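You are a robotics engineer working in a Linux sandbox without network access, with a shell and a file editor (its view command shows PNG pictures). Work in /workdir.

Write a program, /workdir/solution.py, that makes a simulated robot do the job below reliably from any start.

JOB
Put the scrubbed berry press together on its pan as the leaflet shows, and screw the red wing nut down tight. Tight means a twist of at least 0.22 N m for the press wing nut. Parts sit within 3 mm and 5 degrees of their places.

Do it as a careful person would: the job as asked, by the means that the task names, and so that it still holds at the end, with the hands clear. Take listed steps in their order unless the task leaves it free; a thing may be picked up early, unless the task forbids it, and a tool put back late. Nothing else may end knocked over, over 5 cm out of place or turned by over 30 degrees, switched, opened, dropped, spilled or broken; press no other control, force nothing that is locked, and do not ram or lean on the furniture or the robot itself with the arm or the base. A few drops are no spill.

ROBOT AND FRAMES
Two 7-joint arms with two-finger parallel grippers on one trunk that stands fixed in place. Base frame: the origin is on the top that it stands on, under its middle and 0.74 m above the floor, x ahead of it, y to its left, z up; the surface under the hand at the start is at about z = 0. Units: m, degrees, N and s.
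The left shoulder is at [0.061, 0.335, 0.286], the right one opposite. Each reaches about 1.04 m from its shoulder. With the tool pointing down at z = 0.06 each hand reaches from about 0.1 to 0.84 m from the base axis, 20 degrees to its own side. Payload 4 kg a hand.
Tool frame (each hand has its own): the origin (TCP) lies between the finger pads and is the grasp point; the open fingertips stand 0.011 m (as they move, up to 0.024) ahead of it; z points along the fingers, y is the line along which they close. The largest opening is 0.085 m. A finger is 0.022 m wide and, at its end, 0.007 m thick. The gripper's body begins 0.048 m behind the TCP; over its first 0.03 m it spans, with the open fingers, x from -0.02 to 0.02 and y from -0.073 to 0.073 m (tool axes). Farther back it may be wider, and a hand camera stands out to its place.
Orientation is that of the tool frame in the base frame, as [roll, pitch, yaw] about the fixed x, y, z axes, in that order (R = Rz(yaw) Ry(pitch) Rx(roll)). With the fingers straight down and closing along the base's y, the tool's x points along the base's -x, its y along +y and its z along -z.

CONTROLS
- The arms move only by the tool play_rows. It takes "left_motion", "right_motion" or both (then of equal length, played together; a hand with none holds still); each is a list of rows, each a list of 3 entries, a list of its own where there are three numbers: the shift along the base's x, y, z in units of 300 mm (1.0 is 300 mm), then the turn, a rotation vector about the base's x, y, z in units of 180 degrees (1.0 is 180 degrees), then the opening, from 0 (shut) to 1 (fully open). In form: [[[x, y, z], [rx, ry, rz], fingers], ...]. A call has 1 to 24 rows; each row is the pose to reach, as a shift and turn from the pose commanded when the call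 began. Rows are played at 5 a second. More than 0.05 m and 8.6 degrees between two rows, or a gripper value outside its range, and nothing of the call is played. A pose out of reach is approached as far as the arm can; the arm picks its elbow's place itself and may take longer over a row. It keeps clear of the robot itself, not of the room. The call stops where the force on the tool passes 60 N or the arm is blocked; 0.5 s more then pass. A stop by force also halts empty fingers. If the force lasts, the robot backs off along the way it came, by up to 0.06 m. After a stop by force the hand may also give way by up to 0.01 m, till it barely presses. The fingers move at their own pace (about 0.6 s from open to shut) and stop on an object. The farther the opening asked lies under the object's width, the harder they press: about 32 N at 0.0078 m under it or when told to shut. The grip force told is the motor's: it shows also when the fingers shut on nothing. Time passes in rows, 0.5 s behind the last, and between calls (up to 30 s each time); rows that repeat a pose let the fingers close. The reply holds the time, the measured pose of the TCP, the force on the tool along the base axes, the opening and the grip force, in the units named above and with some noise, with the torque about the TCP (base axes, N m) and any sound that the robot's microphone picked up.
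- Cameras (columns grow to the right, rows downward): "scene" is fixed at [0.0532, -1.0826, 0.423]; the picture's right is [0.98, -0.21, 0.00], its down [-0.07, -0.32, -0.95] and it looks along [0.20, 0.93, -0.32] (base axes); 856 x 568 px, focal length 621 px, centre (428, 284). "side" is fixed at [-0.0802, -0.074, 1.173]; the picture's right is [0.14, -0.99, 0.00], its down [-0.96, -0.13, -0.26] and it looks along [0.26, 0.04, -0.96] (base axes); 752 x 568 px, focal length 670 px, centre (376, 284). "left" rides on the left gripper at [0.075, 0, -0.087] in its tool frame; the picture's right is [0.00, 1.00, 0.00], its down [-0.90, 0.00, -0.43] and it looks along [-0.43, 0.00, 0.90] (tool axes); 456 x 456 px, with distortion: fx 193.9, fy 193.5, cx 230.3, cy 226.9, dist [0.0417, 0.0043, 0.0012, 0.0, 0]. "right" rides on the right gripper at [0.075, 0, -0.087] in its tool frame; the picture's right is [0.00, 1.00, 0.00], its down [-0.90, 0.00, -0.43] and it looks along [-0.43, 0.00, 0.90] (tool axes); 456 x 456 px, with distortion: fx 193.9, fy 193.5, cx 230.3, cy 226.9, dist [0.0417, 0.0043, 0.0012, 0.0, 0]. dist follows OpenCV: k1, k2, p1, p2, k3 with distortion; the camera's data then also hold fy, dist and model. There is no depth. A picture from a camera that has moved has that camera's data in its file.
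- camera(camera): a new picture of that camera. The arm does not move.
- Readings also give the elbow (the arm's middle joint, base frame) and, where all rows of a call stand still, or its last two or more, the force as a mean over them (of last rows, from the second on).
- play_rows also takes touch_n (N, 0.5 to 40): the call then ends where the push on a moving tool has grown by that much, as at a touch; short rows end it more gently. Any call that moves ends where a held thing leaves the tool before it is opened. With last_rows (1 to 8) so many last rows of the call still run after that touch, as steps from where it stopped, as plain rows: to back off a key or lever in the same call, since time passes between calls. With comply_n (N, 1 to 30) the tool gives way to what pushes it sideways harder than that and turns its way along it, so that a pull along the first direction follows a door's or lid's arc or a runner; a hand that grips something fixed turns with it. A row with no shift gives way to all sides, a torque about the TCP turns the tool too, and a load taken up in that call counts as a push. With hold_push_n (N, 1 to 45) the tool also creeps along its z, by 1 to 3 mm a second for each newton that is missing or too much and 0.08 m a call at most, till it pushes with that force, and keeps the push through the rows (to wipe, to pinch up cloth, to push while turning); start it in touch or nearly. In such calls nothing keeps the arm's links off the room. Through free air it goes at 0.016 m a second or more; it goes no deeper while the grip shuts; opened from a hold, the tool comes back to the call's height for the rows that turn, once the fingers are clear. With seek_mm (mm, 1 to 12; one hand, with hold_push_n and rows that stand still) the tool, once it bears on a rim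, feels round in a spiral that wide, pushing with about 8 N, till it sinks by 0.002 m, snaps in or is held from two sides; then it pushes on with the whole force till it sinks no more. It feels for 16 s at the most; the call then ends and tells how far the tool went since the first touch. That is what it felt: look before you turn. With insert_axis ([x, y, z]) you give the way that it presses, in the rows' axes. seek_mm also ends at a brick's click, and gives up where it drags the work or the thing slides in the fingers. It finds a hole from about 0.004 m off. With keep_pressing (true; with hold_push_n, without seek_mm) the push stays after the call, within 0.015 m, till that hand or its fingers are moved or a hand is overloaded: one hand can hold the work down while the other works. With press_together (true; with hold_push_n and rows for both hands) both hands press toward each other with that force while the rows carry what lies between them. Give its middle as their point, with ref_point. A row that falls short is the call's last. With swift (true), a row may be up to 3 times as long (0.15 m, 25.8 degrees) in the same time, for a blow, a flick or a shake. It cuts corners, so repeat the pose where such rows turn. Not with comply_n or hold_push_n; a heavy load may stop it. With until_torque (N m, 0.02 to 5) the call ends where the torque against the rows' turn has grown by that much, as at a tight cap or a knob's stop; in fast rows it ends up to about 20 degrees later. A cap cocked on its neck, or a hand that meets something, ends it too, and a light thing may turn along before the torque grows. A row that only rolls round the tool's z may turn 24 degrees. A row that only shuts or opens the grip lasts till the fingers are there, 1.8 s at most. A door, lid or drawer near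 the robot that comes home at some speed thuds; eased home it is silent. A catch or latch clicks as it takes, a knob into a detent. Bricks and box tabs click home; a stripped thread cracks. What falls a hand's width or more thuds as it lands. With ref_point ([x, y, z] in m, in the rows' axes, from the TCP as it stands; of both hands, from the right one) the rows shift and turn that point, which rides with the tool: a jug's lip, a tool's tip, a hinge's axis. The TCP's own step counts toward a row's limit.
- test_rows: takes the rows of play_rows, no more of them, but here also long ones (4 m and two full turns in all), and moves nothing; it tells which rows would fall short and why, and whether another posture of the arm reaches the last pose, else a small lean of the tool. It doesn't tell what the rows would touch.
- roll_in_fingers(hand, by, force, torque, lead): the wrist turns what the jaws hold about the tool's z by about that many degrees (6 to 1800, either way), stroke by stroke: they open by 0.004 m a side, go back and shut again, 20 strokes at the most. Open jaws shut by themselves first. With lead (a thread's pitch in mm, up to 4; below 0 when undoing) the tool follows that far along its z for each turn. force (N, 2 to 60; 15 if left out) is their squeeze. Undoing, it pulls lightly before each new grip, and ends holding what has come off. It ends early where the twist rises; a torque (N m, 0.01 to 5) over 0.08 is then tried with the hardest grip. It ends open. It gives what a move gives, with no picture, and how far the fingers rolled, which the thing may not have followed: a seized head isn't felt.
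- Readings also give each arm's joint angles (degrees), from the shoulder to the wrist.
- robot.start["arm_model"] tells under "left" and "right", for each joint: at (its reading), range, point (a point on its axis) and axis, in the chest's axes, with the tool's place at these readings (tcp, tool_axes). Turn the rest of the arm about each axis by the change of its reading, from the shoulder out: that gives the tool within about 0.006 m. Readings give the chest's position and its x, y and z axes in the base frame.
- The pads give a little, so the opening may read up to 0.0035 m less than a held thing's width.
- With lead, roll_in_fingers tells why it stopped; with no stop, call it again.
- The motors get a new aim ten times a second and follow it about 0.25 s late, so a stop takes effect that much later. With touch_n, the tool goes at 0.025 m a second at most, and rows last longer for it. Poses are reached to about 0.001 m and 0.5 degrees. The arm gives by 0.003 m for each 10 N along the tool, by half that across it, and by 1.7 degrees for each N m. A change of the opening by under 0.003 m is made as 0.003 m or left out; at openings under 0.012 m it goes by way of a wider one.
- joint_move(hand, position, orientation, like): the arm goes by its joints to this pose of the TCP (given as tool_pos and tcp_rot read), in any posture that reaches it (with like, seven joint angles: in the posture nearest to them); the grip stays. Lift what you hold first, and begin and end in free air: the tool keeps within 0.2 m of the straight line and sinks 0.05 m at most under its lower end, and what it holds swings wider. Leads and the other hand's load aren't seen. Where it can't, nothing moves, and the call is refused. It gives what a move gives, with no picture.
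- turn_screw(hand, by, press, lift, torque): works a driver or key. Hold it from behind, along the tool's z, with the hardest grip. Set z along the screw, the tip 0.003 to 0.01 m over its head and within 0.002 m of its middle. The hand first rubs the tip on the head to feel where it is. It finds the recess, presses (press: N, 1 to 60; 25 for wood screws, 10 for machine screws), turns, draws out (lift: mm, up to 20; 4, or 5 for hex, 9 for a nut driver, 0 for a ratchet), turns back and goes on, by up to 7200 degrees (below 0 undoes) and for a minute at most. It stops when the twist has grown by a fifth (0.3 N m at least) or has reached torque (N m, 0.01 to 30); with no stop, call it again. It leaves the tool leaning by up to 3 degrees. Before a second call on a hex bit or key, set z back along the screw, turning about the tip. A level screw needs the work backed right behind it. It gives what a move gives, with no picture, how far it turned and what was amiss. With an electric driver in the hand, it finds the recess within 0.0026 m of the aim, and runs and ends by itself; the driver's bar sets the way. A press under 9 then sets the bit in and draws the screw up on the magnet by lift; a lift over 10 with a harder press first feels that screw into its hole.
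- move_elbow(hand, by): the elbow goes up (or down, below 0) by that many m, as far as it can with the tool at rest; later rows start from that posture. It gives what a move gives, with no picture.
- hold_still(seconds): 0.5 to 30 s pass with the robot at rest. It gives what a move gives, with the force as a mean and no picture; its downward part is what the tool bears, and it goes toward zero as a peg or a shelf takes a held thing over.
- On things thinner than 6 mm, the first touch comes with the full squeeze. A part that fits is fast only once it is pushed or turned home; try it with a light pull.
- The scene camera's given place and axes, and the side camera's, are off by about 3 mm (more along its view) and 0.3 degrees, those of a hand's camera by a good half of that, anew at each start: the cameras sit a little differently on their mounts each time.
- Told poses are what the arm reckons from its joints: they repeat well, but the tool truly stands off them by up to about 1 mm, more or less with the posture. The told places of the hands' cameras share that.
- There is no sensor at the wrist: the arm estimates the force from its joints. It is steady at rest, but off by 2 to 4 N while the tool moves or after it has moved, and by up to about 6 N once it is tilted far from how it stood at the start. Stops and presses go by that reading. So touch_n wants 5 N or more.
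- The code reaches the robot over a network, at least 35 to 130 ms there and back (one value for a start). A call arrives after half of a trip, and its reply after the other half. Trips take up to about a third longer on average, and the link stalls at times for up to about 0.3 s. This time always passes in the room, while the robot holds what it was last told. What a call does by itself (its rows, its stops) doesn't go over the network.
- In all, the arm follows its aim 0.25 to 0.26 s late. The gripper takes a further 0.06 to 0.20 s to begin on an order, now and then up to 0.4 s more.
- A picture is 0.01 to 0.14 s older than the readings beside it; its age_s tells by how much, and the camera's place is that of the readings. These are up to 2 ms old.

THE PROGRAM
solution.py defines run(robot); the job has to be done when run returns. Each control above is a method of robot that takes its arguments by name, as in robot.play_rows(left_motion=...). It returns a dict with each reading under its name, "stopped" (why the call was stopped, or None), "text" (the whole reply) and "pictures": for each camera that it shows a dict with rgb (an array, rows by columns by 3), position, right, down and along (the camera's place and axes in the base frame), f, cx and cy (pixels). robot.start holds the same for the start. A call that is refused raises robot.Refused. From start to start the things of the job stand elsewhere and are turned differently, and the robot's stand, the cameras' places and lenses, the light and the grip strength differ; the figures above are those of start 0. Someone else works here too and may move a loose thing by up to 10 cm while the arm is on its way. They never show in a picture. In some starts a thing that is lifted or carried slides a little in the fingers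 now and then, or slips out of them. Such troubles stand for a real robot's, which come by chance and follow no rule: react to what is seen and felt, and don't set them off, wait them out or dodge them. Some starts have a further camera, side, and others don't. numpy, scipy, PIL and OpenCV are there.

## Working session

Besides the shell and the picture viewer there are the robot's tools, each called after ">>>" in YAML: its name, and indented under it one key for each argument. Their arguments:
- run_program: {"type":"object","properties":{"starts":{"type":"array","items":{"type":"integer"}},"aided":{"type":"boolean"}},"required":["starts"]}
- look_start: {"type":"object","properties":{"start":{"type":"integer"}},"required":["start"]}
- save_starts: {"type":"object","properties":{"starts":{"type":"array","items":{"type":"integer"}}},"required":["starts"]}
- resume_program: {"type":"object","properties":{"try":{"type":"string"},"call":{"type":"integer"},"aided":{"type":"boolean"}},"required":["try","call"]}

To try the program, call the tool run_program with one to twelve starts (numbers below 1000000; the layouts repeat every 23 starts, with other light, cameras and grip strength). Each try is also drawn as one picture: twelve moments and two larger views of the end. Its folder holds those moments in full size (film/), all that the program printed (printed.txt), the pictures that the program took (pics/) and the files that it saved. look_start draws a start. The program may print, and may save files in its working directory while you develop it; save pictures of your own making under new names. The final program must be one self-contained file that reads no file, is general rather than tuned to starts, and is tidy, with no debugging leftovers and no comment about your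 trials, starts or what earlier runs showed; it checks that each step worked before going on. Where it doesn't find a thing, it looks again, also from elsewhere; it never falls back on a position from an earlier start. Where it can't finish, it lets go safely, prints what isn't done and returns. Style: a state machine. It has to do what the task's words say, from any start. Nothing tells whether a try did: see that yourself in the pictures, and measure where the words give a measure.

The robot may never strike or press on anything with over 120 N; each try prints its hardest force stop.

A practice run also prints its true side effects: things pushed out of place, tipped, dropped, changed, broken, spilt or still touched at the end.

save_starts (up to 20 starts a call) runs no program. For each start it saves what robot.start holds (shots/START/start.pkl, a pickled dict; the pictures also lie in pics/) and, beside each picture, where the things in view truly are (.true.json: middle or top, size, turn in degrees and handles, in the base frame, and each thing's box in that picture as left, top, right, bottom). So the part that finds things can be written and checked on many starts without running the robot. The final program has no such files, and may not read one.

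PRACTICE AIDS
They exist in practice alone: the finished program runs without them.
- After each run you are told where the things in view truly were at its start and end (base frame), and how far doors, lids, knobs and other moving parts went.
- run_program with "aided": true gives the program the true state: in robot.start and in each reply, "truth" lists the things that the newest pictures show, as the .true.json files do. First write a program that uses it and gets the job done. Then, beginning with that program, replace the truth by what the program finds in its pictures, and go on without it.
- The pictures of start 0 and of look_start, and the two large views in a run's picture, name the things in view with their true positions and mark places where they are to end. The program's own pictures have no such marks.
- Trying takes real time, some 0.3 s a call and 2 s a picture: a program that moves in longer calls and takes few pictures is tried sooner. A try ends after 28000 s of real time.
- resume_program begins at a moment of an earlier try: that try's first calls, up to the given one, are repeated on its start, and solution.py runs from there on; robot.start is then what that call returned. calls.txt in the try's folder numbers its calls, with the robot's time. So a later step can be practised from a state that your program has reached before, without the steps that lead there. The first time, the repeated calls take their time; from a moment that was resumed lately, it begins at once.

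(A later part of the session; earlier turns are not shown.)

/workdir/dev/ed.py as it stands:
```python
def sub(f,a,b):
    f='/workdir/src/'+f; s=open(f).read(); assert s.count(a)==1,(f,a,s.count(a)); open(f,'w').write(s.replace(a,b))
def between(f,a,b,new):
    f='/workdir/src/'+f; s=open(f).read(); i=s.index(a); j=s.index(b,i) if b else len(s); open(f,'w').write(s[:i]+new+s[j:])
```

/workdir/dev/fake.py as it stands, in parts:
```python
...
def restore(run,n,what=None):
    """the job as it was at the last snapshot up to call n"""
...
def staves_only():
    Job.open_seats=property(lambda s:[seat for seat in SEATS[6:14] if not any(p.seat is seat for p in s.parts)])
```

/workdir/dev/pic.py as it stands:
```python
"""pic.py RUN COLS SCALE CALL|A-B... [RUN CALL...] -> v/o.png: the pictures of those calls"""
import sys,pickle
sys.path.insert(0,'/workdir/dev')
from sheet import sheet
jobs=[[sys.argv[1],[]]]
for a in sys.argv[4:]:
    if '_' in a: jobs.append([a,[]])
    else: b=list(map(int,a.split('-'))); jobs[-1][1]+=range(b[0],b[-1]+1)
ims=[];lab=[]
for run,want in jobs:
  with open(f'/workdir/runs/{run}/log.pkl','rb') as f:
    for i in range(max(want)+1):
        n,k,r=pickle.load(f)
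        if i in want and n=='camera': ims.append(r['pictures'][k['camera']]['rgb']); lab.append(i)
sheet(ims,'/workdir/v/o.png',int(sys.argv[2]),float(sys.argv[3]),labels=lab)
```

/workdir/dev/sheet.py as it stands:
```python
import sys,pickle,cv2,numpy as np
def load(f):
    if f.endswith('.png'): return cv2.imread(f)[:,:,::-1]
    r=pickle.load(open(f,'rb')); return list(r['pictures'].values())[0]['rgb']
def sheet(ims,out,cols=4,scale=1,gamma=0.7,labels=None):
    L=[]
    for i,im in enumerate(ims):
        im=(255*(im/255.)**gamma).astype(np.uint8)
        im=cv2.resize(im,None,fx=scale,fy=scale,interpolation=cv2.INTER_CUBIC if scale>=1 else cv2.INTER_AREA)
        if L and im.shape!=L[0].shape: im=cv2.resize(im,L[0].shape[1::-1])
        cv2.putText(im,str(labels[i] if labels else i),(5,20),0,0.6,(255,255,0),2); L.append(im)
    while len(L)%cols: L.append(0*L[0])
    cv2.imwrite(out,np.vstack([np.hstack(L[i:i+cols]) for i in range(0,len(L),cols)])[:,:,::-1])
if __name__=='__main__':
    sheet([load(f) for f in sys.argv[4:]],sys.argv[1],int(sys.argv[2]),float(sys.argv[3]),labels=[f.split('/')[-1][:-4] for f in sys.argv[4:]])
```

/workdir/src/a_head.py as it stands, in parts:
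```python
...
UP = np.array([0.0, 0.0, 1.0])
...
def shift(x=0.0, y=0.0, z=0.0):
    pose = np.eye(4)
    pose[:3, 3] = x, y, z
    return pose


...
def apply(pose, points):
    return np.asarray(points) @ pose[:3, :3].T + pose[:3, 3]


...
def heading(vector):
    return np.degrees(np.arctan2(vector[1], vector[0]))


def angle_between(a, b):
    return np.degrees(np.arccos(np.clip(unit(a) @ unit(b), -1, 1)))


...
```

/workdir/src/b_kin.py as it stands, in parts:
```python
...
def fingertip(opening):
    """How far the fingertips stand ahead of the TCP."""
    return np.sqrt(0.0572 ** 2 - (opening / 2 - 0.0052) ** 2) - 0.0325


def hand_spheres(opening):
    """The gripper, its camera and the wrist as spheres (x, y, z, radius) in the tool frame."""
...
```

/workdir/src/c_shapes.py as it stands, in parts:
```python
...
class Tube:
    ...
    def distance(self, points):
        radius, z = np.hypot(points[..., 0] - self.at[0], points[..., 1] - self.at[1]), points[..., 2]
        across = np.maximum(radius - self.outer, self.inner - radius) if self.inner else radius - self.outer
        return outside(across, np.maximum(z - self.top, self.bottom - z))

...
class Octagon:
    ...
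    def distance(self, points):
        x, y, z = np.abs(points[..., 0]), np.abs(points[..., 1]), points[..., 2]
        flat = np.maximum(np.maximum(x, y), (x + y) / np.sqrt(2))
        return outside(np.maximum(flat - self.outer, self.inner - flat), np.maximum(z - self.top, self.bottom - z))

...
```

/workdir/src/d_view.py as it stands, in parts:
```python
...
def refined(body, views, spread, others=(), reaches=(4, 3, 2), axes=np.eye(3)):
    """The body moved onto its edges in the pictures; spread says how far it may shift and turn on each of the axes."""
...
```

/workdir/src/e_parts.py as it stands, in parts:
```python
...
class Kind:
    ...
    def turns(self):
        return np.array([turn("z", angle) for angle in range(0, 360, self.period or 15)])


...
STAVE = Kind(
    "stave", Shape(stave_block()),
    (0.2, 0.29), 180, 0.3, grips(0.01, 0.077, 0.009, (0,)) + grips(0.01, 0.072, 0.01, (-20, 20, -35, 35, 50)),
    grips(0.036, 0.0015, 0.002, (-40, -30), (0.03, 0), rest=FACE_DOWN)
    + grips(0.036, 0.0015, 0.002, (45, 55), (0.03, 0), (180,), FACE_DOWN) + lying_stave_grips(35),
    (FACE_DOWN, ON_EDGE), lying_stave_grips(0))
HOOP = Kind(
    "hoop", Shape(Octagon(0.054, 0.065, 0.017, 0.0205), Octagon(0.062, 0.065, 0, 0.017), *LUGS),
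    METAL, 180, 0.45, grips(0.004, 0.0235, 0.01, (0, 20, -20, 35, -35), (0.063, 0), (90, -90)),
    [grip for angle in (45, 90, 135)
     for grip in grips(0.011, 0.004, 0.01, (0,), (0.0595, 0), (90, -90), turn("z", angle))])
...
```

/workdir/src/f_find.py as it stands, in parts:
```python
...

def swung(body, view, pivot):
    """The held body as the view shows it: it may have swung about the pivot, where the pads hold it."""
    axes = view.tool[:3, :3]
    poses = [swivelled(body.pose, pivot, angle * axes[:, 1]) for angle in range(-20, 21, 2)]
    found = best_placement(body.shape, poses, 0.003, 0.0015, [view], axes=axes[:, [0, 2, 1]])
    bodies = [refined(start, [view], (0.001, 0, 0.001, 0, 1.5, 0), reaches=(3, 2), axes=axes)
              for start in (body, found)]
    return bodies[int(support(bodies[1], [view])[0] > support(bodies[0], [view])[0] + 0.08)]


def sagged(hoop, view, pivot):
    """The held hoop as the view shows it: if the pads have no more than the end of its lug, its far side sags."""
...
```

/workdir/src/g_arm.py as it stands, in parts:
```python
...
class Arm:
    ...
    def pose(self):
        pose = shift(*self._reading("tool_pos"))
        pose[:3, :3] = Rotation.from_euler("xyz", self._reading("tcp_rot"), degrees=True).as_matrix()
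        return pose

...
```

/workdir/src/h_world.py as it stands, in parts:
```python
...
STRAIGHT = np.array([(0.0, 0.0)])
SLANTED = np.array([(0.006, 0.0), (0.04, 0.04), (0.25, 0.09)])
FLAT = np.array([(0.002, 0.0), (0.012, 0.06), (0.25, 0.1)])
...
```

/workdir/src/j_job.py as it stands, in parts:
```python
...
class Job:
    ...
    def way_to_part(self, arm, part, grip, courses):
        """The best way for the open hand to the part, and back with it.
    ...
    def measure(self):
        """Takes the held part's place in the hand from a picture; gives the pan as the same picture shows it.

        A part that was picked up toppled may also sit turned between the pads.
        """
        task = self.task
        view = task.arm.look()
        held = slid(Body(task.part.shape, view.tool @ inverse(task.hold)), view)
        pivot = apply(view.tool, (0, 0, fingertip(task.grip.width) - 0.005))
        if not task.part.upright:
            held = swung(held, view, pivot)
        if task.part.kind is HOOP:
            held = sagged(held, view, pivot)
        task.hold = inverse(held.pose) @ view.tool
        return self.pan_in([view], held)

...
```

```bash
cd /workdir/dev; cat ed.py; cat fake.py; cat t64.py; cat t65.py; cat x10.py; cat x5.py; cat e2.sh; ls ../runs | tail -30
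```

```text
def sub(f,a,b):
    f='/workdir/src/'+f; s=open(f).read(); assert s.count(a)==1,(f,a,s.count(a)); open(f,'w').write(s.replace(a,b))
def between(f,a,b,new):
    f='/workdir/src/'+f; s=open(f).read(); i=s.index(a); j=s.index(b,i) if b else len(s); open(f,'w').write(s[:i]+new+s[j:])
"""A kinematic stand-in for dry runs of the planning code."""
from common import *
class Fake:
    class Refused(Exception): pass
    def __init__(s,start):
        s.start=start; s.v=dict(start); s.k={h:Kinematics(start,h) for h in('left','right')}; s.n=0
    def setq(s,h,q):
        T=s.k[h].pose(q); s.v[h+'_joint angles']=np.degrees(q).tolist(); s.v[h+'_tool_pos']=T[:3,3].tolist(); s.v[h+'_tcp_rot']=Rotation.from_matrix(T[:3,:3]).as_euler('xyz',degrees=True).tolist()
    def joint_move(s,hand,position,orientation,like):
        s.n+=1; s.setq(hand,np.radians(like)); print('  jm',hand,np.round(like),np.round(position,3)); return dict(s.v)
    def camera(s,camera): return {'pictures':{camera:s.start['pictures'][camera]}}
def snaps(run):
    out=[]
    with open(f'/workdir/runs/{run}/snap.pkl','rb') as f:
        while True:
            try: s=pickle.load(f)
            except (EOFError,pickle.UnpicklingError): return out
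            if s: out.append(s)
_R={}
def recs(run):
    if run not in _R: _R.clear(); _R[run]=records('/workdir/runs/'+run)
    return _R[run]
def restore(run,n,what=None):
    """the job as it was at the last snapshot up to call n"""
    s=[s for s in snaps(run) if s['n']<=n and what in(None,s['what'])][-1]; f=Fake(recs(run)[0][2]); j=Job(f)
    for a,q,(m,c),o in zip(j.arms,s['q'],s['lens'],s['opening']): f.setq(a.hand,q); a.lens.mount,a.lens.cast=m,c; f.v[a.hand+'_gripper_width']=o
    j.readings.values.update(f.v)
    j.world=w=World(j.arms,Body(PAN,s['pan'])); j.pans={a:Body(PAN,p) for a,p in zip(j.arms,s['pans'])}
    if s['leaf'] is not None: w.furniture[-1]=Body(LEAFLET,s['leaf'])
    j.rack=Body(RACK,s['rack']); j.parts=[Part(KINDS[k].shape,p,KINDS[k],None if i is None else SEATS[i]) for k,p,i,_ in s['parts']]
    w.things=[j.rack]+[p for p,x in zip(j.parts,s['parts']) if x[3]]; j.active=None if s['active'] is None else j.arms[s['active']]; j.setbacks=s['setbacks']; t=s['task']
    if t:
        p=j.parts[t['part']]; seat=next((x for x in SEATS if np.allclose(x.pose,t['seat']) and x.kind is p.kind),None) or Seat(p.kind,t['seat'],0)
        j.task=Task(p,seat,j.arms[t['arm']],Grip(*t['grip'],.02),Way(t['end'],t['course'],t['hold'] is None,0,t['top']),t['foot'],t['hold'])
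    j.snap=s; j.run_name=run
    return j
def views_of(j,a,b):
    R=recs(j.run_name); V=[]; last=R[0][2]
    for i,(n,kw,r) in enumerate(R[:b+1]):
        if isinstance(r,dict) and 'left_tool_pos' in r: last=r
        if n=='camera' and i>=a:
            h=kw['camera']; arm=j.arms[h=='right']; v=View(r['pictures'][h],arm.lens,toolpose(last,h),min(.085,last[h+'_gripper_width'])); v.n=i; v.truth=r.get('truth') or []; V.append(v)
    return V
def staves_only():
    Job.open_seats=property(lambda s:[seat for seat in SEATS[6:14] if not any(p.seat is seat for p in s.parts)])
"""why no nut grip"""
from plan_all import *
run=sys.argv[1]
S=[s for s in snaps(run) if s['what']=='choose' and sum(p[2] is not None for p in s['parts'])==16]
j=restore(run,S[0]['n'],'choose') if S else restore(run,40,'choose')
if not S: fill(j,16)
w=j.world; p=[p for p in j.parts if p.kind is NUT][0]
print(p.pose[:3,3],heading(p.pose[:2,0]),w.pan.pose[:3,3],heading(w.pan.pose[:2,0]), 'dist',length(p.pose[:2,3]-w.pan.pose[:2,3]), heading(p.pose[:2,3]-w.pan.pose[:2,3]))
print('leaflet',w.furniture[-1].pose[:3,3],heading(w.furniture[-1].pose[:2,0]),'rack',j.rack.pose[:3,3])
for i,g in enumerate(NUT.grips+NUT.spare_grips):
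  for T in p.pose@NUT.turns@g.pose:
    line=f'{i} az {heading(T[:2,0]):.0f} tilt {angle_between(T[:3,2],-UP):.0f}: '
    for rise in (0,.012,.04,.085,.15):
        sp=hand_spheres(g.width+g.play if rise<.059 else .085); c=apply(shift(z=rise)@T,sp[:,:3])
        d={n:(b.distance(c)-sp[:,3]) for n,b in [('pan',w.pan),('leaf',w.furniture[-1]),('rack',j.rack),('nut',p)]+[(q.kind.name,q) for q in j.parts if q is not p]}
        n=min(d,key=lambda n:d[n].min()-(0.012 if n=='leaf' else 0)); line+=f' {rise}:{n} {1e3*d[n].min():.1f}@{d[n].argmin()}'
    print(line,[bool(j.way_to_part(a,p,g,(STRAIGHT,SLANTED,FLAT))) for a in j.arms])
from plan_all import *
run=sys.argv[1]
S=[s for s in snaps(run) if s['what']=='choose' and sum(p[2] is not None for p in s['parts'])==16]
j=restore(run,S[0]['n'],'choose') if S else restore(run,40,'choose')
if not S: fill(j,16)
w=j.world; p=[p for p in j.parts if p.kind is NUT][0]
print(np.round(j.free_spots(p),3), [(q.kind.name,q.pose[:2,3].round(2)) for q in j.parts if not q.seat], j.setbacks)
P=j.picks([p],NUT.spare_grips+NUT.grips,(STRAIGHT,SLANTED,FLAT))
for c,part,arm,g,way in P:
    print(c,arm.hand,NUT.spare_grips.index(g),[bool(j.way_to_seat(arm,s,g,g.pose,way.top)) for s in j.standing_room(p)])


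# ---- experiment: dropped staves, hoop held by the end of its lug
_rng = None
_drops = []
_grasp = Job.grasp
def grasp(self):
    global _rng
    task, arm = self.task, self.task.arm
    if _rng is None:
        _rng = np.random.default_rng(int(abs(self.readings.robot.start['left_tool_pos'][0] * 1e4)))
        _drops.extend(sorted(_rng.choice(7, 2, replace=False).tolist()))
    done = 8 - sum(r is not None for r in self.racked())
    if not (task.part in self.racked() and _drops and done >= _drops[0]):
        return _grasp(self)
    _drops.pop(0)
    arm.set_opening(0)
    task.hold = inverse(task.part.pose) @ arm.pose
    self.world.things.remove(task.part)
    h = _rng.choice([0.03, 0.04, 0.06, 0.1])
    start = arm.pose
    arm.go(shift(z=0.025) @ start, stride=0.01)
    off = _rng.normal(size=6) * [0.002, 0.002, 0, 2, 2, 1]
    arm.go(nudged(shift(z=h) @ start, off), stride=0.02)
    print('@%d DROP' % _L['n'], h, np.round(off * [1e3, 1e3, 1, 1, 1, 1], 1).tolist(), 'racked', 8 - done)
    arm.grip = 0.02
    arm.go(shift(z=0.01) @ arm.aim, pause=2)
    raise Setback('dropped on purpose')
Job.grasp = grasp
_grasp5, _sagged, _H = Job.grasp, sagged, {'n': 0, 'blind': False}
def grasp(self):
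    task, arm = self.task, self.task.arm
    if task.part.kind is not HOOP:
        return _grasp5(self)
    _H['n'] += 1
    _H['blind'] = False
    if _H['n'] > 1:
        return _grasp5(self)
    up, _H['blind'] = _rng.uniform(0.011, 0.0155), _rng.random() < 0.5
    print('@%d DROP hoop held high' % _L['n'], round(up, 4), 'blind', _H['blind'])
    arm.go(shift(z=up) @ arm.aim, pause=1)
    out = _grasp5(self)
    if task.hold is not None:
        task.hold = inverse(task.part.pose) @ task.way.end
    return out
Job.grasp = grasp
def sagged(hoop, view, pivot):
    out = _sagged(hoop, view, pivot)
    print('@%d swung sagged' % _L['n'], out is not hoop, round(angle_between(out.pose[:3, 2], UP), 1), *_err(out))
    return hoop if _H['blind'] else out


# ---- experiment: staves only, with dropped ones
_rng = None
_drops = []
Job.open_seats = property(lambda s: [seat for seat in SEATS[6:14] if not any(p.seat is seat for p in s.parts)])
_grasp = Job.grasp
def grasp(self):
    global _rng
    task, arm = self.task, self.task.arm
    if _rng is None:
        _rng = np.random.default_rng(int(abs(self.readings.robot.start['left_tool_pos'][0] * 1e4)))
        _drops.extend(sorted(_rng.choice(7, 3, replace=False).tolist()))
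    done = 8 - sum(r is not None for r in self.racked())
    if not (task.part in self.racked() and _drops and done >= _drops[0]):
        return _grasp(self)
    _drops.pop(0)
    arm.set_opening(0)
    task.hold = inverse(task.part.pose) @ arm.pose
    self.world.things.remove(task.part)
    h = _rng.choice([0.03, 0.04, 0.06, 0.1])
    start = arm.pose
    arm.go(shift(z=0.025) @ start, stride=0.01)
    off = _rng.normal(size=6) * [0.002, 0.002, 0, 2, 2, 1]
    arm.go(nudged(shift(z=h) @ start, off), stride=0.02)
    print('@%d DROP' % _L['n'], h, np.round(off * [1e3, 1e3, 1, 1, 1, 1], 1).tolist(), 'racked', 8 - done)
    arm.grip = 0.02
    arm.go(shift(z=0.01) @ arm.aim, pause=2)
    raise Setback('dropped on purpose')
Job.grasp = grasp
#!/bin/bash
/workdir/dev/ev.sh $1 400 | grep -v "CHOOSE.* [0-9]* \(left\|right\) .* tilt 0 to\| nut [0-9]\|found wing\|sight wing nut True\|release wing" | uniq -c | sed 's/^ *1 //' | cut -c1-${3:-140} | head -${2:-45}
025_start12
025_start19
025_start35
025_start6
025_start8
026_start37
026_start38
026_start39
026_start40
026_start41
026_start42
026_start43
026_start44
026_start45
026_start46
026_start47
026_start48
027_start37
028_start37
028_start42
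028_start46
028_start49
028_start50
028_start51
028_start52
028_start53
028_start54
028_start55
028_start56
028_start57
```

```bash
cd /workdir/dev; cat hook.py; cat plan_all.py; cat common.py | head -60
```

```text
# ---- dev hook
import pickle as _pickle, time as _time, traceback as _tb
np.set_printoptions(precision=4, suppress=True, linewidth=220)
_L = {'r': {}, 'n': 0, 'sup': None}
def _wrap(owner, name, after=None, before=None):
    f = owner[name] if isinstance(owner, dict) else getattr(owner, name, None)
    if f is None: return
    def g(*a, **k):
        b = before(*a, **k) if before else None
        out = f(*a, **k)
        if after: after(b, out, *a, **k)
        return out
    g.__name__ = name
    if isinstance(owner, dict): owner[name] = g
    else: setattr(owner, name, g)
def _mm(v): return np.round(np.array(v) * 1e3, 1).tolist()
def _truth(body):
    T = _L['r'].get('truth')
    if not T: return None
    t = min(T, key=lambda t: length(np.array(t['centre']) - body.middle))
    return t if length(np.array(t['centre']) - body.middle) < 0.03 else None
def _err(body, R=np.eye(3)):
    t = _truth(body)
    return ('err', _mm((body.middle - t['centre']) @ R), 'tilt', t['tilt']) if t else ()
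def _sight(b, out, job, part, *a, **k):
    print('@%d sight' % _L['n'], part.kind.name, out, np.round(_L['sup'], 2).tolist(), _mm((part.pose - b)[:2, 3]), *_err(part, part.pose[:3, :3] if part.kind is STAVE else np.eye(3)))
def _inhand(b, out, body, view, *a, **k):
    print('@%d inhand' % _L['n'], _mm((body.pose - out.pose)[2, 3]), *_err(out, np.column_stack([unit(view.tool[:3, 0] * [1, 1, 0]), view.tool[:3, 1], UP])))
def _measure(b, out, job):
    print('      pan', _mm((out.pose - job.pans[job.task.arm].pose)[:3, 3]))
def _choose(b, out, job):
    t = job.task
    if t and out and out.__name__ == 'approach':
        print('@%d CHOOSE' % _L['n'], t.part.kind.name, SEATS.index(t.seat) if t.seat in SEATS else 'ASIDE', t.arm.hand, 'grip', (t.part.kind.grips + t.part.kind.spare_grips + t.part.kind.lying_grips).index(t.grip), 'course', t.way.course[0, 0], 'tilt', round(angle_between(t.part.pose[:3, 2], UP)), 'to tilt', round(angle_between(t.seat.pose[:3, 2], UP)), 'cost', round(t.way.cost, 1), _mm(t.part.pose[:2, 3]), 'cpu', round(_time.process_time()))
def _nut(b, out, job):
    t = job.task
    print('@%d nut' % _L['n'], t.strokes, 'torque', t.torque, 'z', _mm(t.part.pose[2, 3] - t.seat.pose[2, 3]), 'lag', round(wrapped(heading(t.part.pose[:2, 0]) - heading(t.arm.pose[:2, 0]), 180)), np.round(_L['sup'], 2).tolist(), 'q7', round(np.degrees(t.arm.posture[6])))
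def _release(job):
    print('@%d release' % _L['n'], job.task.part.kind.name, 'off', _mm(job.task.arm.pose[:3, 3] - job.task.way.end[:3, 3]))
def _cands(b, out, kind, *a, **k):
    print('@%d found' % _L['n'], kind.name, [np.round(c.pose[:2, 3], 3).tolist() for c in out])
def _search(b, out, job):
    p = job.task.part
    print('@%d search' % _L['n'], p.kind.name, _mm(p.middle), 'tilt', round(angle_between(p.pose[:3, 2], UP)), *_err(p))
def _likeliest(b, out, kind, bodies, views, others, fav=()):
    print('@%d likeliest' % _L['n'], sorted({(round(float(s), 2), n, round(angle_between(b.pose[:3, 2], UP))) for b in [*bodies, *fav] for s, n in [support(b, views, others)]})[::-1][:5])
def _swung(b, out, body, view, *a):
    print('@%d swung' % _L['n'], np.round(difference(out.pose, body.pose).reshape(2, 3) @ view.tool[:3, :3] * [[1e3], [1]], 1).ravel().tolist(), 'sup', round(support(out, [view])[0], 2), 'tilt', round(angle_between(out.pose[:3, 2], UP), 1), *_err(out))
def _rise(arm, h, *a, **k):
    if h < 0.3 and _tb.extract_stack()[-3].name == 'insert': print('@%d PROBE' % _L['n'], round(arm.height, 4))
def _snapshot(job, what, n):
    w, t = job.world, job.task
    if not w or not job.parts: return None
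    return dict(what=what, n=n, parts=[(p.kind.name, p.pose.copy(), SEATS.index(p.seat) if p.seat else None, p in w.things) for p in job.parts],
                rack=job.rack.pose.copy(), pan=w.pan.pose, pans=[job.pans[a].pose for a in job.arms], leaf=w.furniture[-1].pose if w.furniture[-1].shape is LEAFLET else None,
                lens=[(a.lens.mount, a.lens.cast) for a in job.arms], q=[a.posture for a in job.arms], opening=[a.opening for a in job.arms], active=job.active and job.arms.index(job.active), setbacks=job.setbacks,
                task=t and dict(part=job.parts.index(t.part), arm=job.arms.index(t.arm), foot=t.foot.copy(), seat=t.seat.pose, grip=(t.grip.pose, t.grip.width), end=t.way.end, course=t.way.course, top=t.way.top, hold=t.hold))
def _snap(what):
    def before(job):
        with open('snap.pkl', 'ab') as f: _pickle.dump(_snapshot(job, what, _L['n']), f)
    return before
if 'Job' in globals():
    for _w in ('choose', 'search', 'approach', 'carry'): _wrap(Job, _w, None, _snap(_w))
    _wrap(globals(), 'support', lambda b, out, *a, **k: _L.update(sup=out))
    _wrap(Job, 'search', _search); _wrap(globals(), 'likeliest', _likeliest); _wrap(globals(), 'swung', _swung)
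    _wrap(globals(), 'slid', _inhand); _wrap(globals(), 'candidates', _cands)
    _wrap(Job, 'sight', _sight, lambda job, part, *a, **k: part.pose.copy()); _wrap(Job, 'measure', _measure); _wrap(Job, 'choose', _choose)
    _wrap(Job, 'inspect_nut', _nut); _wrap(Job, 'release', None, _release); _wrap(Arm, 'rise_to', None, _rise)
class _Logged:
    def __init__(s, robot):
        s.robot, s.start, s.Refused, s.n = robot, robot.start, robot.Refused, 0
        s.f = open('log.pkl', 'wb'); _pickle.dump(('start', {}, robot.start), s.f); s.t0 = _time.time()
    def __getattr__(s, name):
        def call(**kw):
            s.n += 1; t = _time.time()
            try:
                r = getattr(s.robot, name)(**kw)
            except s.robot.Refused as e:
                _pickle.dump((name, kw, str(e)), s.f); print('   #%d' % s.n, name, 'REFUSED', e); raise
            _pickle.dump((name, kw, r), s.f); s.f.flush(); _L['r'] = r; _L['n'] = s.n
            h = kw.get('hand') or kw.get('camera') or ('left' if 'left_motion' in kw else 'right')
            o = {k: v for k, v in kw.items() if not k.endswith('motion') and k not in ('hand', 'position', 'orientation')}
            if 'like' in o: o['like'] = np.round(o['like']).astype(int).tolist()
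            if h + '_tool_pos' in r:
                known = set(s.start) | {'truth'}
                extra = {k: v for k, v in r.items() if k not in known and 'mean' not in k and 'joints allow' not in k}
                print('   #%d %.1fs(%d)' % (s.n, r['time_s'], _time.time() - s.t0), name[:5], h[0], len(kw.get(h + '_motion', '')), o or '', r[h + '_tool_pos'], r[h + '_tcp_rot'], 'F', r[h + '_wrist_force'], 'T', r[h + '_ft_torque'],
                      'w', r[h + '_gripper_width'], r[h + '_grip_force'], 'q', np.round(r[h + '_joint angles']).astype(int).tolist(), r['stopped'] or '', extra or '', list(r['pictures']) or '')
            else:
                print('   #%d' % s.n, name, o, '' if name == 'camera' else r['text'][:300])
            return r
        return call
_run = run
def run(robot):
    try:
        _run(_Logged(robot))
    except Exception:
        print(_tb.format_exc())
    print('cpu', _time.process_time())
    print('\n' * 3000)
"""dry planning over the layouts"""
from fake import *
import io,contextlib
def setup(s):
    st=pickle.load(open(f'/workdir/shots/{s}/start.pkl','rb')); f=Fake(st)
    j=Job(f); views=[a.first_view for a in j.arms]
    for v in views: learn_cast(v)
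    j.world=w=World(j.arms,find_pan(views)); lf=find_leaflet(views,w.pan)
    w.furniture[-1:]=[lf] if lf else []
    tr=json.load(open(f'/workdir/shots/{s}/pics/000_left.true.json'))['things']
    j.parts=[Part(KIND[t['name']].shape,true_body(t).pose,KIND[t['name']]) for t in tr]
    S=[p for p in j.parts if p.kind is STAVE]; p=S[0].pose.copy(); p[:3,3]=np.mean([b.pose[:3,3] for b in S],0)*[1,1,0]; j.rack=Body(RACK,p)
    w.things+=j.parts+[j.rack]
    with contextlib.redirect_stdout(io.StringIO()): j.park(j.arms[1]); j.park(j.arms[0])
    return j
def step(j):
    w=j.world; seat=j.open_seats[0]; t0=time.time()
    with contextlib.redirect_stdout(io.StringIO()):
        try:
            j.choose(); t=j.task; part,arm=t.part,t.arm; j.travel(arm,t.way.top); hold=inverse(part.pose)@t.way.end
            w.things.remove(part); back=j.way_to_seat(arm,t.seat,t.grip,hold,arm.posture); j.travel(arm,back.top,np.vstack([hand_spheres(t.grip.width),part.spheres(hold)])); w.things.append(part)
            k=part.kind; tilt=round(angle_between(part.pose[:3,2],UP))
            part.pose=back.end@inverse(hold)
            if t.seat is seat: part.seat=seat
            if k is NUT and part.leaning: part.pose=shift(*part.pose[:2,3])@turn('z',heading(part.pose[:2,0]))
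            return f'{k.name[:3]}{"/%d"%tilt if tilt else ""}:{t.way.cost:.1f}{arm.hand[0]}{(k.grips+k.spare_grips+k.lying_grips).index(t.grip)}{"" if not t.way.course.any() else "f" if t.way.course is FLAT else "s"}{"" if t.seat is seat else "[ASIDE]" if part.upright else "[LAY]"}{"(%ds)"%(time.time()-t0) if time.time()-t0>8 else ""} '
        except Setback as e:
            part=next(p for p in j.parts if p.kind is seat.kind and not p.seat); part.seat=seat; part.pose=w.pan.pose@seat.pose
            return f'[{e}] '
def fill(j,n):
    for seat in SEATS[:n]:
        p=next((p for p in j.parts if p.kind is seat.kind and not p.seat),None) or Part(seat.kind.shape,None,seat.kind)
        if p not in j.parts: j.parts.append(p); j.world.things.append(p)
        p.seat=seat; p.pose=j.world.pan.pose@seat.pose
if __name__=='__main__':
  for s in map(int,sys.argv[1:]):
    j=setup(s); line=f'{s} '; t0=time.time()
    for n in range(24):
        if j.open_seats[0].kind is NUT: break
        line+=step(j)
    print(line,round(time.time()-t0),flush=True)
import sys,pickle,glob,json,time,os
sys.path.insert(0,'/workdir/dev')
exec(''.join(open(f).read() for f in sorted(glob.glob('/workdir/src/*.py'))),globals())
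from sheet import sheet
from geo import ld,plane,ortho,onz
np.set_printoptions(precision=4,suppress=True,linewidth=200)
def overlay(view,bodies,scale=3,crop=None,others=(),col=(0,255,255)):
    im=cv2.resize(np.clip(view.image,0,255).astype(np.uint8),None,fx=scale,fy=scale,interpolation=cv2.INTER_CUBIC)
    m=cv2.resize(view.clear,None,fx=scale,fy=scale)<0.5; im[m,2]=np.minimum(255,im[m,2].astype(int)+40)
    for b in bodies:
        e=b.visible_edges(view,[o for o in others if o is not b])
        for u in view.project(apply(b.pose,e[:,:3])): cv2.circle(im,tuple(((u+.5)*scale-.5).round().astype(int).tolist()),1 if scale>2 else 0,col,-1)
    if crop:
        c=(view.project(bodies[0].middle)*scale).astype(int); h=crop*scale//2
        im=np.pad(im,((2*h,2*h),(2*h,2*h),(0,0))); c=np.clip(c,-h,456*scale+h)+2*h; im=im[c[1]-h:c[1]+h,c[0]-h:c[0]+h]
    return im
def records(run):
    out=[]
    with open(f'{run}/log.pkl','rb') as f:
        while True:
            try: out.append(pickle.load(f))
            except (EOFError,pickle.UnpicklingError): return out
def survey_data(run):
    """calibrated views of a survey run (x2)"""
    R=records(run); st=R[0][2]
    class Rb: start=st
    rd=Readings(Rb); arms={h:Arm(rd,h) for h in('left','right')}
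    fv=[a.first_view for a in arms.values()]
    for v in fv: learn_cast(v)
    pan=find_pan(fv); V={h:[] for h in arms}
    last=st
    for n,kw,r in R[1:]:
        if 'left_tool_pos' in r: last=r
        if n=='camera': V[kw['camera']].append(View(r['pictures'][kw['camera']],arms[kw['camera']].lens,toolpose(last,kw['camera']),0.085))
    P=[calibrate(arms[h].lens,pan,V[h][:4]) for h in arms]
    s=int(run.split('start')[-1])
    tr=json.load(open(f'/workdir/shots/{s%23}/pics/000_left.true.json'))['things']
    return arms,P,V,tr
SURVEYS=sorted(glob.glob('/workdir/runs/009_*')+glob.glob('/workdir/runs/010_*'),key=lambda r:int(r.split('start')[-1]))
KIND={'outlet strainer':STRAINER,'drain plate':DRAIN_PLATE,'wooden press plate':PRESS_PLATE,'spacer block':SPACER,'thrust collar':COLLAR,'oak stave':STAVE,'basket hoop':HOOP} if 'STRAINER' in globals() else {}
def true_body(t):
    return Body(KIND[t['name']].shape,shift(t['centre'][0],t['centre'][1],t['foot_top_z'][0])@turn('z',t['yaw']))
def toolpose(r,h):
    T=shift(*r[h+'_tool_pos']); T[:3,:3]=Rotation.from_euler('xyz',r[h+'_tcp_rot'],degrees=True).as_matrix(); return T
def job_views(run,cal={'left':None,'right':None}):
    """all views of a job run, with calibrated lenses: arms, pans, [(call index, hand, view, last readings)]"""
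    R=[r for r in records(run) if r[0]!='note']; st=R[0][2]
    class Rb: start=st
    rd=Readings(Rb); arms={h:Arm(rd,h) for h in('left','right')}
    fv=[a.first_view for a in arms.values()]
    for v in fv: learn_cast(v)
    pan=find_pan(fv); V=[]; last=st
    for i,(n,kw,r) in enumerate(R):
        if isinstance(r,dict) and 'left_tool_pos' in r: last=r
        if n=='camera':
            h=kw['camera']; V.append((i,h,View(r['pictures'][h],arms[h].lens,toolpose(last,h),min(.085,last[h+'_gripper_width'])),{**last,'truth':r.get('truth')}))
    P={h:calibrate(arms[h].lens,pan,[v for _,g,v,_ in V if g==h][:4]) for h in arms}
    return arms,P,V
KINDS={s.kind.name:s.kind for s in SEATS}
def cases(what,kind=None,runs='*'):
```

```bash
cd /workdir/dev; python3 - <<'E'
from ed import *
between('f_find.py','def swung(','def sagged(','''def swung(body, view):
    """The held body as the view shows it: it may have swung a little between the pads."""
    return refined(body, [view], (0.001, 0, 0.001, 0, 1.5, 0), reaches=(3, 2), axes=view.tool[:3, :3])


''')
sub('j_job.py','''        pivot = apply(view.tool, (0, 0, fingertip(task.grip.width) - 0.005))
        if not task.part.upright:
            held = swung(held, view, pivot)
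        if task.part.kind is HOOP:
            held = sagged(held, view, pivot)
''','''        if task.part.pose[2, 2] < 0.98:
            held = swung(held, view)
        if task.part.kind is HOOP:
            held = sagged(held, view, apply(view.tool, (0, 0, fingertip(task.grip.width) - 0.005)))
''')
E
grep -n "axes" ../src/f_find.py | head
for r in 49 52 56; do echo == $r; ./e2.sh 028_start$r 60 | tail -22; done
```

```text
27:def best_placement(shape, poses, half, spacing, views, others=(), axes=np.eye(3)):
28:    """The body that fits the pictures best, of those at the poses or up to half off them along the first two axes."""
29:    offsets = grid((0, 0), half, spacing).reshape(-1, 3) @ axes.T
236:    axes, line_maps = body.pose[:3, :3], {view: blurred(view.lines, 1) for view in views}
237:    offsets = 0.002 * np.array(list(itertools.product(range(-2, 3), range(-2, 3), range(-8, 9, 2)))) @ axes.T
238:    poses = [swivelled(body.pose, body.middle, axes @ twist)
288:    return refined(body, [view], (0.001, 0, 0.001, 0, 1.5, 0), reaches=(3, 2), axes=view.tool[:3, :3])
== 49
== 52
== 56grep: runs/028_start49/printed.txt: No such file or directory
grep: runs/028_start52/printed.txt: No such file or directory
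grep: runs/028_start56/printed.txt: No such file or directory
```

```bash
cd /workdir; cat dev/ev.sh; for r in 49 52 56; do echo == $r; dev/e2.sh 028_start$r 70 | tail -24; done
```

```text
#!/bin/bash
# ev.sh RUN [N] -> events of a run
grep -E 'DROP|CHOOSE|Setback|search|likeliest|swung|PROBE|False|done|together|Error|File| nut ' runs/$1/printed.txt | grep -v '^   #' | grep -v 'dropped on purpose' | sed -e 's/stopped in row . (.* hand): //' -e 's/; the commanded.*//' -e 's/ cpu.*//' | cut -c1-150 | uniq -c | sed 's/^ *1 //' | head -${2:-70}
== 49
@68 sight drain plate False [0.05, 147.0] [0.0, 0.0]
Setback in approach: the drain plate is not where it was
@78 likeliest [(0.72, 306, 0), (0.06, 527, 0)]
@78 search drain plate [196.3, -89.7, 10.0] tilt 0 err [0.3, 0.3, 0.0] tilt 0
@78 CHOOSE spacer ASIDE right grip 1 course 0.0 tilt 0 to tilt 0 cost 0.8 [104.9, -126.8]
@103 CHOOSE drain plate ASIDE left grip 5 course 0.002 tilt 0 to tilt 0 cost 2.3 [196.3, -89.7]
      2 Setback in carry: no way leads there
Setback in grasp: the held thing left the tool
@337 likeliest [(0.89, 405, 90), (0.79, 510, 90), (0.17, 411, 0), (0.16, 404, 0), (0.13, 413, 7)]
@337 search stave [430.2, 34.7, 5.0] tilt 90 err [0.2, 0.7, 0.0] tilt 90
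@348 DROP 0.04 [-0.5, 0.1, 0.0, 0.4, 0.5, -1.5] racked 6
@359 likeliest [(0.87, 404, 90), (0.84, 442, 97), (0.29, 530, 0), (0.23, 369, 8), (0.14, 396, 7)]
@359 search stave [391.3, 281.1, 5.0] tilt 90 err [0.3, 0.1, 0.0] tilt 90
@369 DROP 0.03 [2.2, 0.7, 0.0, 1.4, 1.1, 0.6] racked 5
@380 likeliest [(0.79, 485, 115), (0.6, 477, 115), (0.59, 457, 103), (0.56, 491, 135), (0.47, 403, 86)]
@380 search stave [445.0, 101.4, 35.9] tilt 115 err [-0.0, 0.4, -0.1] tilt 115
@380 CHOOSE stave ASIDE right grip 17 course 0.0 tilt 115 to tilt 0 cost 1.1 [437.7, 143.8]
@397 swung [0.7, -0.0, -0.4, -0.0, 0.2, -0.0] sup 0.79 tilt 0.1 err [-0.4, 1.2, -0.4] tilt 0
@401 swung [-0.6, -0.0, -0.4, 0.0, -0.0, 0.0] sup 0.7 tilt 0.1 err [0.5, 1.2, 0.0] tilt 0
@545 CHOOSE stave ASIDE left grip 7 course 0.0 tilt 90 to tilt 0 cost 1.5 [368.5, 239.4]
@562 swung [-1.1, 0.0, -0.9, -0.0, -1.3, 0.0] sup 0.53 tilt 1.4 err [-0.3, -0.4, -1.4] tilt 1
@565 swung [-0.5, 0.0, 0.5, -0.0, -0.1, 0.0] sup 0.53 tilt 0.2 err [0.3, 0.3, -1.7] tilt 0
     14 Setback in choose: no grip on the stave
Not done. Not in place: 1 x stave, 1 x hoop, 1 x collar, 1 x wing nut.
== 52
@273 DROP 0.04 [4.4, -1.6, 0.0, -2.9, 3.8, -0.9] racked 6
@284 likeliest [(0.86, 468, 102), (0.86, 467, 102), (0.17, 436, 8), (0.17, 429, 1), (0.17, 423, 8)]
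@284 search stave [378.4, 213.0, 15.5] tilt 102 err [-0.6, 0.0, -1.5] tilt 102
@349 DROP 0.1 [2.6, -0.6, 0.0, 0.6, 1.5, -0.1] racked 3
@360 likeliest [(0.74, 485, 108), (0.71, 483, 105), (0.7, 480, 104), (0.6, 466, 99), (0.29, 400, 1)]
@360 search stave [279.9, 347.1, 19.2] tilt 108 err [-0.1, 0.1, -0.8] tilt 108
@360 CHOOSE stave ASIDE right grip 10 course 0.0 tilt 108 to tilt 90 cost 0.8 [290.3, 303.2]
@375 swung [-0.3, 0.0, 0.3, 0.0, 0.7, 0.0] sup 0.81 tilt 89.1 err [0.6, -0.0, -1.0] tilt 90
@377 swung [1.1, -0.0, -0.3, -0.0, -1.3, -0.0] sup 0.81 tilt 91.4 err [0.4, -0.0, -1.4] tilt 91
@438 CHOOSE stave ASIDE left grip 22 course 0.0 tilt 90 to tilt 90 cost 0.8 [266.6, -205.2]
@454 swung [-0.8, 0.0, 1.1, -0.0, 0.1, -0.0] sup 0.79 tilt 89.9 err [0.8, 0.2, -0.6] tilt 90
@458 swung [0.1, 0.0, -0.2, -0.0, -0.6, 0.0] sup 0.81 tilt 90.7 err [1.0, -0.7, -1.6] tilt 90
@468 CHOOSE stave ASIDE left grip 6 course 0.0 tilt 90 to tilt 0 cost 0.8 [385.5, -166.0]
@484 swung [-0.9, -0.0, 0.6, 0.0, -0.1, -0.0] sup 0.84 tilt 0.4 err [-0.1, 0.3, -2.3] tilt 0
@486 swung [-0.6, -0.0, 0.5, 0.0, -0.1, -0.0] sup 0.87 tilt 0.1 err [-1.1, -0.5, -2.2] tilt 0
     14 Setback in choose: no grip on the stave
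Not done. Not in place: 1 x stave, 1 x hoop, 1 x collar, 1 x wing nut.
== 56
@223 DROP 0.06 [2.1, 0.3, 0.0, 0.5, 0.9, -0.9] racked 8
@234 likeliest [(0.66, 518, 36), (0.59, 560, 38), (0.56, 495, 89), (0.55, 499, 83), (0.53, 560, 38)]
@234 search stave [313.2, 167.2, 59.8] tilt 36 err [2.2, 4.2, 5.8] tilt 37
@234 CHOOSE stave ASIDE right grip 19 course 0.0 tilt 36 to tilt 90 cost 1.0 [311.5, 139.5]
@249 swung [18.4, -0.0, -15.8, -0.0, 17.4, -0.0] sup 0.82 tilt 107.4 err [2.1, -1.6, -3.9] tilt 92
@251 swung [-0.1, 0.0, 0.0, 0.0, -0.1, -0.0] sup 0.8 tilt 90.0 err [1.0, -0.4, -4.1] tilt 74
@323 DROP 0.1 [-5.3, -0.2, 0.0, 1.0, 5.7, 1.5] racked 5
@334 likeliest [(0.86, 388, 90), (0.73, 458, 91), (0.73, 458, 90), (0.73, 457, 91), (0.26, 495, 0)]
@334 search stave [133.6, 257.5, 5.0] tilt 90 err [1.6, 0.5, 0.0] tilt 90
@442 CHOOSE stave 12 right grip 3 course 0.0 tilt 90 to tilt 0 cost 1.4 [605.6, -400.3]
@459 swung [-0.2, 0.0, -0.4, 0.0, 0.3, 0.0] sup 0.85 tilt 0.3 err [2.0, 0.2, -1.6] tilt 0
@463 swung [0.0, 0.0, -0.4, 0.0, 0.0, -0.0] sup 0.89 tilt 0.2 err [2.2, -0.3, -0.8] tilt 0
     14 Setback in choose: no grip on the stave
Not done. Not in place: 1 x stave, 1 x hoop, 1 x collar, 1 x wing nut.
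```

```bash
cd /workdir; ls runs/028_start49 runs/028_start49/film | head -40; cat > dev/t71.py <<'E'
"""why no grip on a lying stave"""
from plan_all import *
staves_only()
for run in sys.argv[1:]:
    j=restore(run,10**6,'choose'); j.setbacks=0
    w=j.world; p=[p for p in j.parts if p.kind is STAVE and not p.seat][0]
    print(run,'stave',p.middle,'head',round(heading(p.pose[:2,2])),'tilt',round(angle_between(p.pose[:3,2],UP)),'pan',w.pan.pose[:2,3],round(heading(w.pan.pose[:2,0])),'leaflet',w.furniture[-1].pose[:2,3],round(heading(w.furniture[-1].pose[:2,0])),'rack',j.rack.pose[:2,3],round(heading(j.rack.pose[:2,0])))
    G=STAVE.grips+STAVE.spare_grips+STAVE.lying_grips
    for i,g in enumerate(G):
      for T in p.pose@STAVE.turns@g.pose:
        if angle_between(T[:3,2],-UP)>77: continue
        line=f'{i} w{g.width} az {heading(T[:2,0]):.0f} tilt {angle_between(T[:3,2],-UP):.0f}: '
        for rise in (0,.025,.085):
            sp=hand_spheres(g.width+g.play if rise<.059 else .085); c=apply(shift(z=rise)@T,sp[:,:3])
            d={n:(b.distance(c)-sp[:,3]-(.012 if b in w.furniture else 0)) for n,b in [('pan',w.pan),('leaf',w.furniture[-1]),('lb',w.furniture[1]),('rb',w.furniture[2]),('trunk',w.furniture[0]),('rack',j.rack)]+[(q.kind.name,q) for q in j.parts if q is not p]}
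            n=min(d,key=lambda n:d[n].min()); line+=f' {n} {1e3*d[n].min():.0f}@{d[n].argmin()}'
        print(line,[int(bool(j.way_to_part(a,p,g,(STRAIGHT,SLANTED,FLAT)))) for a in j.arms])
E
cd dev; python3 t71.py 028_start49 028_start52 028_start56
```

```text
runs/028_start49:
calls.txt
film
film.png
log.pkl
pics
printed.txt
snap.pkl
solution.py

runs/028_start49/film:
00_0s.png
01_37s.png
02_67s.png
03_139s.png
04_181s.png
05_280s.png
06_369s.png
07_522s.png
08_648s.png
09_986s.png
10_1152s.png
11_1322s.png
028_start49 stave [0.4302 0.0347 0.005 ] head -42 tilt 90 pan [ 0.315 -0.075] 180 leaflet [ 0.5393 -0.0492] 3 rack [0.4017 0.1678] 103
6 w0.036 az -42 tilt 40:  leaf -27@17 leaf -14@17 leaf 16@17 [0, 0]
7 w0.036 az -42 tilt 30:  leaf -7@0 pan 3@40 pan 30@22 [0, 0]
8 w0.036 az 138 tilt 45:  leaf -13@6 leaf -0@6 pan 28@19 [0, 0]
9 w0.036 az 138 tilt 55:  leaf -49@6 leaf -37@6 leaf -7@6 [0, 0]
10 w0.036 az -42 tilt 35:  pan -10@42 pan -8@40 stave 21@42 [0, 0]
11 w0.036 az 138 tilt 35:  pan -11@45 pan -8@39 stave 27@41 [0, 0]
12 w0.036 az -42 tilt 35:  pan -10@42 pan -6@40 stave 22@40 [0, 0]
13 w0.036 az 138 tilt 35:  pan -1@41 pan 3@41 pan 29@19 [0, 0]
14 w0.036 az -42 tilt 35:  pan -10@42 pan -6@40 pan 28@20 [0, 0]
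15 w0.036 az 138 tilt 35:  pan -10@41 pan -6@39 stave 22@41 [0, 0]
22 w0.036 az -42 tilt 0:  pan -11@40 pan -1@42 stave 22@40 [0, 0]
23 w0.036 az 138 tilt 0:  pan -11@39 pan -1@39 stave 22@41 [0, 0]
24 w0.036 az -42 tilt 0:  pan -11@40 pan -2@40 stave 26@40 [0, 0]
25 w0.036 az 138 tilt 0:  pan -11@41 pan -2@41 stave 26@41 [0, 0]
26 w0.036 az -42 tilt 0:  pan -11@40 pan -2@40 stave 22@42 [0, 0]
27 w0.036 az 138 tilt 0:  pan -11@39 pan -2@41 stave 22@39 [0, 0]
028_start52 stave [0.3784 0.213  0.0155] head -29 tilt 102 pan [0.3147 0.0749] 180 leaflet [0.468  0.1682] -2 rack [0.2423 0.2578] 96
6 w0.036 az -37 tilt 53:  leaf -53@4 leaf -55@5 leaf -59@6 [0, 0]
7 w0.036 az -34 tilt 43:  leaf -61@6 leaf -48@6 leaf -33@17 [0, 0]
8 w0.036 az 141 tilt 58:  leaf -59@5 leaf -53@4 leaf -58@6 [0, 0]
9 w0.036 az 135 tilt 67:  leaf -88@6 leaf -73@5 leaf -51@4 [0, 0]
10 w0.036 az -24 tilt 24:  pan -10@40 pan -2@30 stave 33@42 [0, 0]
11 w0.036 az 145 tilt 48:  leaf -55@6 leaf -42@6 leaf -12@6 [0, 0]
12 w0.036 az -24 tilt 24:  pan -6@42 pan -2@28 stave 22@40 [0, 0]
13 w0.036 az 145 tilt 48:  leaf -57@5 leaf -68@6 leaf -37@6 [0, 0]
14 w0.036 az -24 tilt 24:  pan -0@40 pan 4@30 stave 53@30 [0, 0]
15 w0.036 az 145 tilt 48:  leaf -29@6 leaf -16@6 leaf 14@6 [0, 0]
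16 w0.01 az -64 tilt 77:  pan -44@3 pan -29@4 pan -20@0 [0, 0]
18 w0.01 az -64 tilt 77:  pan -45@4 pan -40@3 spacer -14@17 [0, 0]
20 w0.01 az -64 tilt 77:  pan -34@3 pan -27@3 pan -10@50 [0, 0]
22 w0.036 az -29 tilt 14:  pan -6@42 pan -3@30 stave 25@40 [0, 0]
23 w0.036 az 151 tilt 14:  pan -6@39 pan -3@27 stave 25@41 [0, 0]
24 w0.036 az -29 tilt 14:  leaf -13@0 pan -2@28 stave 28@40 [0, 0]
25 w0.036 az 151 tilt 14:  pan -11@39 pan -2@29 stave 28@41 [0, 0]
26 w0.036 az -29 tilt 14:  pan -5@42 pan 1@30 stave 32@42 [0, 0]
27 w0.036 az 151 tilt 14:  pan -5@39 pan 1@27 stave 32@39 [0, 0]
028_start56 stave [0.1336 0.2575 0.005 ] head 76 tilt 90 pan [ 0.316  -0.0756] 180 leaflet [0.5524 0.0223] 1 rack [0.2435 0.1802] 89
6 w0.036 az 76 tilt 40:  lb -32@43 lb -32@43 lb -44@39 [0, 0]
7 w0.036 az 76 tilt 30:  lb -35@47 lb -35@47 lb -46@39 [0, 0]
8 w0.036 az -104 tilt 45:  lb -31@42 lb -31@42 lb -43@42 [0, 0]
9 w0.036 az -104 tilt 55:  lb -29@42 lb -29@42 lb -38@42 [0, 0]
10 w0.036 az 76 tilt 35:  rack -10@28 rack 9@20 lb 6@21 [0, 0]
11 w0.036 az -104 tilt 35:  lb -40@58 lb -40@58 lb -44@48 [0, 0]
12 w0.036 az 76 tilt 35:  lb -11@41 lb -11@41 lb -16@29 [0, 0]
13 w0.036 az -104 tilt 35:  lb -34@50 lb -34@50 lb -46@42 [0, 0]
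14 w0.036 az 76 tilt 35:  rack -10@28 rack 9@20 lb 31@21 [0, 0]
15 w0.036 az -104 tilt 35:  lb -33@56 lb -33@56 lb -38@56 [0, 0]
22 w0.036 az 76 tilt 0:  lb -22@6 lb -31@17 lb -31@17 [0, 0]
23 w0.036 az -104 tilt 0:  lb -22@6 lb -22@6 lb -18@56 [0, 0]
24 w0.036 az 76 tilt 0:  lb -36@57 lb -36@57 lb -41@41 [0, 0]
25 w0.036 az -104 tilt 0:  lb -36@56 lb -36@56 lb -41@40 [0, 0]
26 w0.036 az 76 tilt 0:  lb -17@17 lb -28@17 lb -28@17 [0, 0]
27 w0.036 az -104 tilt 0:  rack -11@27 lb -4@6 lb 2@14 [0, 0]
```

```bash
cd /workdir; python3 - <<'E'
from PIL import Image
ims=[Image.open(f'runs/028_start{s}/film/'+sorted(__import__('os').listdir(f'runs/028_start{s}/film'))[-1]) for s in (49,52,56)]
print([i.size for i in ims])
W=sum(i.size[0] for i in ims);H=max(i.size[1] for i in ims)
o=Image.new('RGB',(W,H));x=0
for i in ims:o.paste(i,(x,0));x+=i.size[0]
o.save('v/o.png')
E
python3 dev/pic.py 028_start49 3 1 331 333 335 >/dev/null 2>&1; cp v/o.png v/o1.png; grep -n "camera" runs/028_start49/printed.txt | awk '{print $2}' | tr '\n' ' ' | cut -c1-1200
```

```text
[(640, 400), (640, 400), (640, 400)]
#4 #6 #8 #10 #12 #14 #16 #18 #23 #25 #27 #29 #31 #33 #35 #37 #41 #43 #45 #52 #54 #62 #66 #68 #72 #74 #76 #78 #81 #83 #85 #91 #95 #102 #119 #121 #123 #136 #140 #148 #156 #158 #160 #167 #170 #182 #186 #188 #190 #196 #200 #209 #213 #215 #217 #223 #225 #233 #237 #239 #241 #247 #250 #260 #265 #267 #269 #276 #278 #286 #293 #295 #297 #303 #306 #315 #319 #321 #323 #331 #333 #335 #337 #341 #343 #345 #353 #355 #357 #359 #362 #364 #366 #374 #376 #378 #380 #386 #388 #390 #397 #401 #408 #415 #417 #419 #425 #429 #439 #443 #445 #447 #453 #456 #466 #470 #472 #474 #480 #484 #493 #497 #499 #501 #507 #511 #519 #523 #525 #527 #533 #535 #544 #549 #551 #553 #562 #565 #572 #577 #579 #581 #587 #590 #600 
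```

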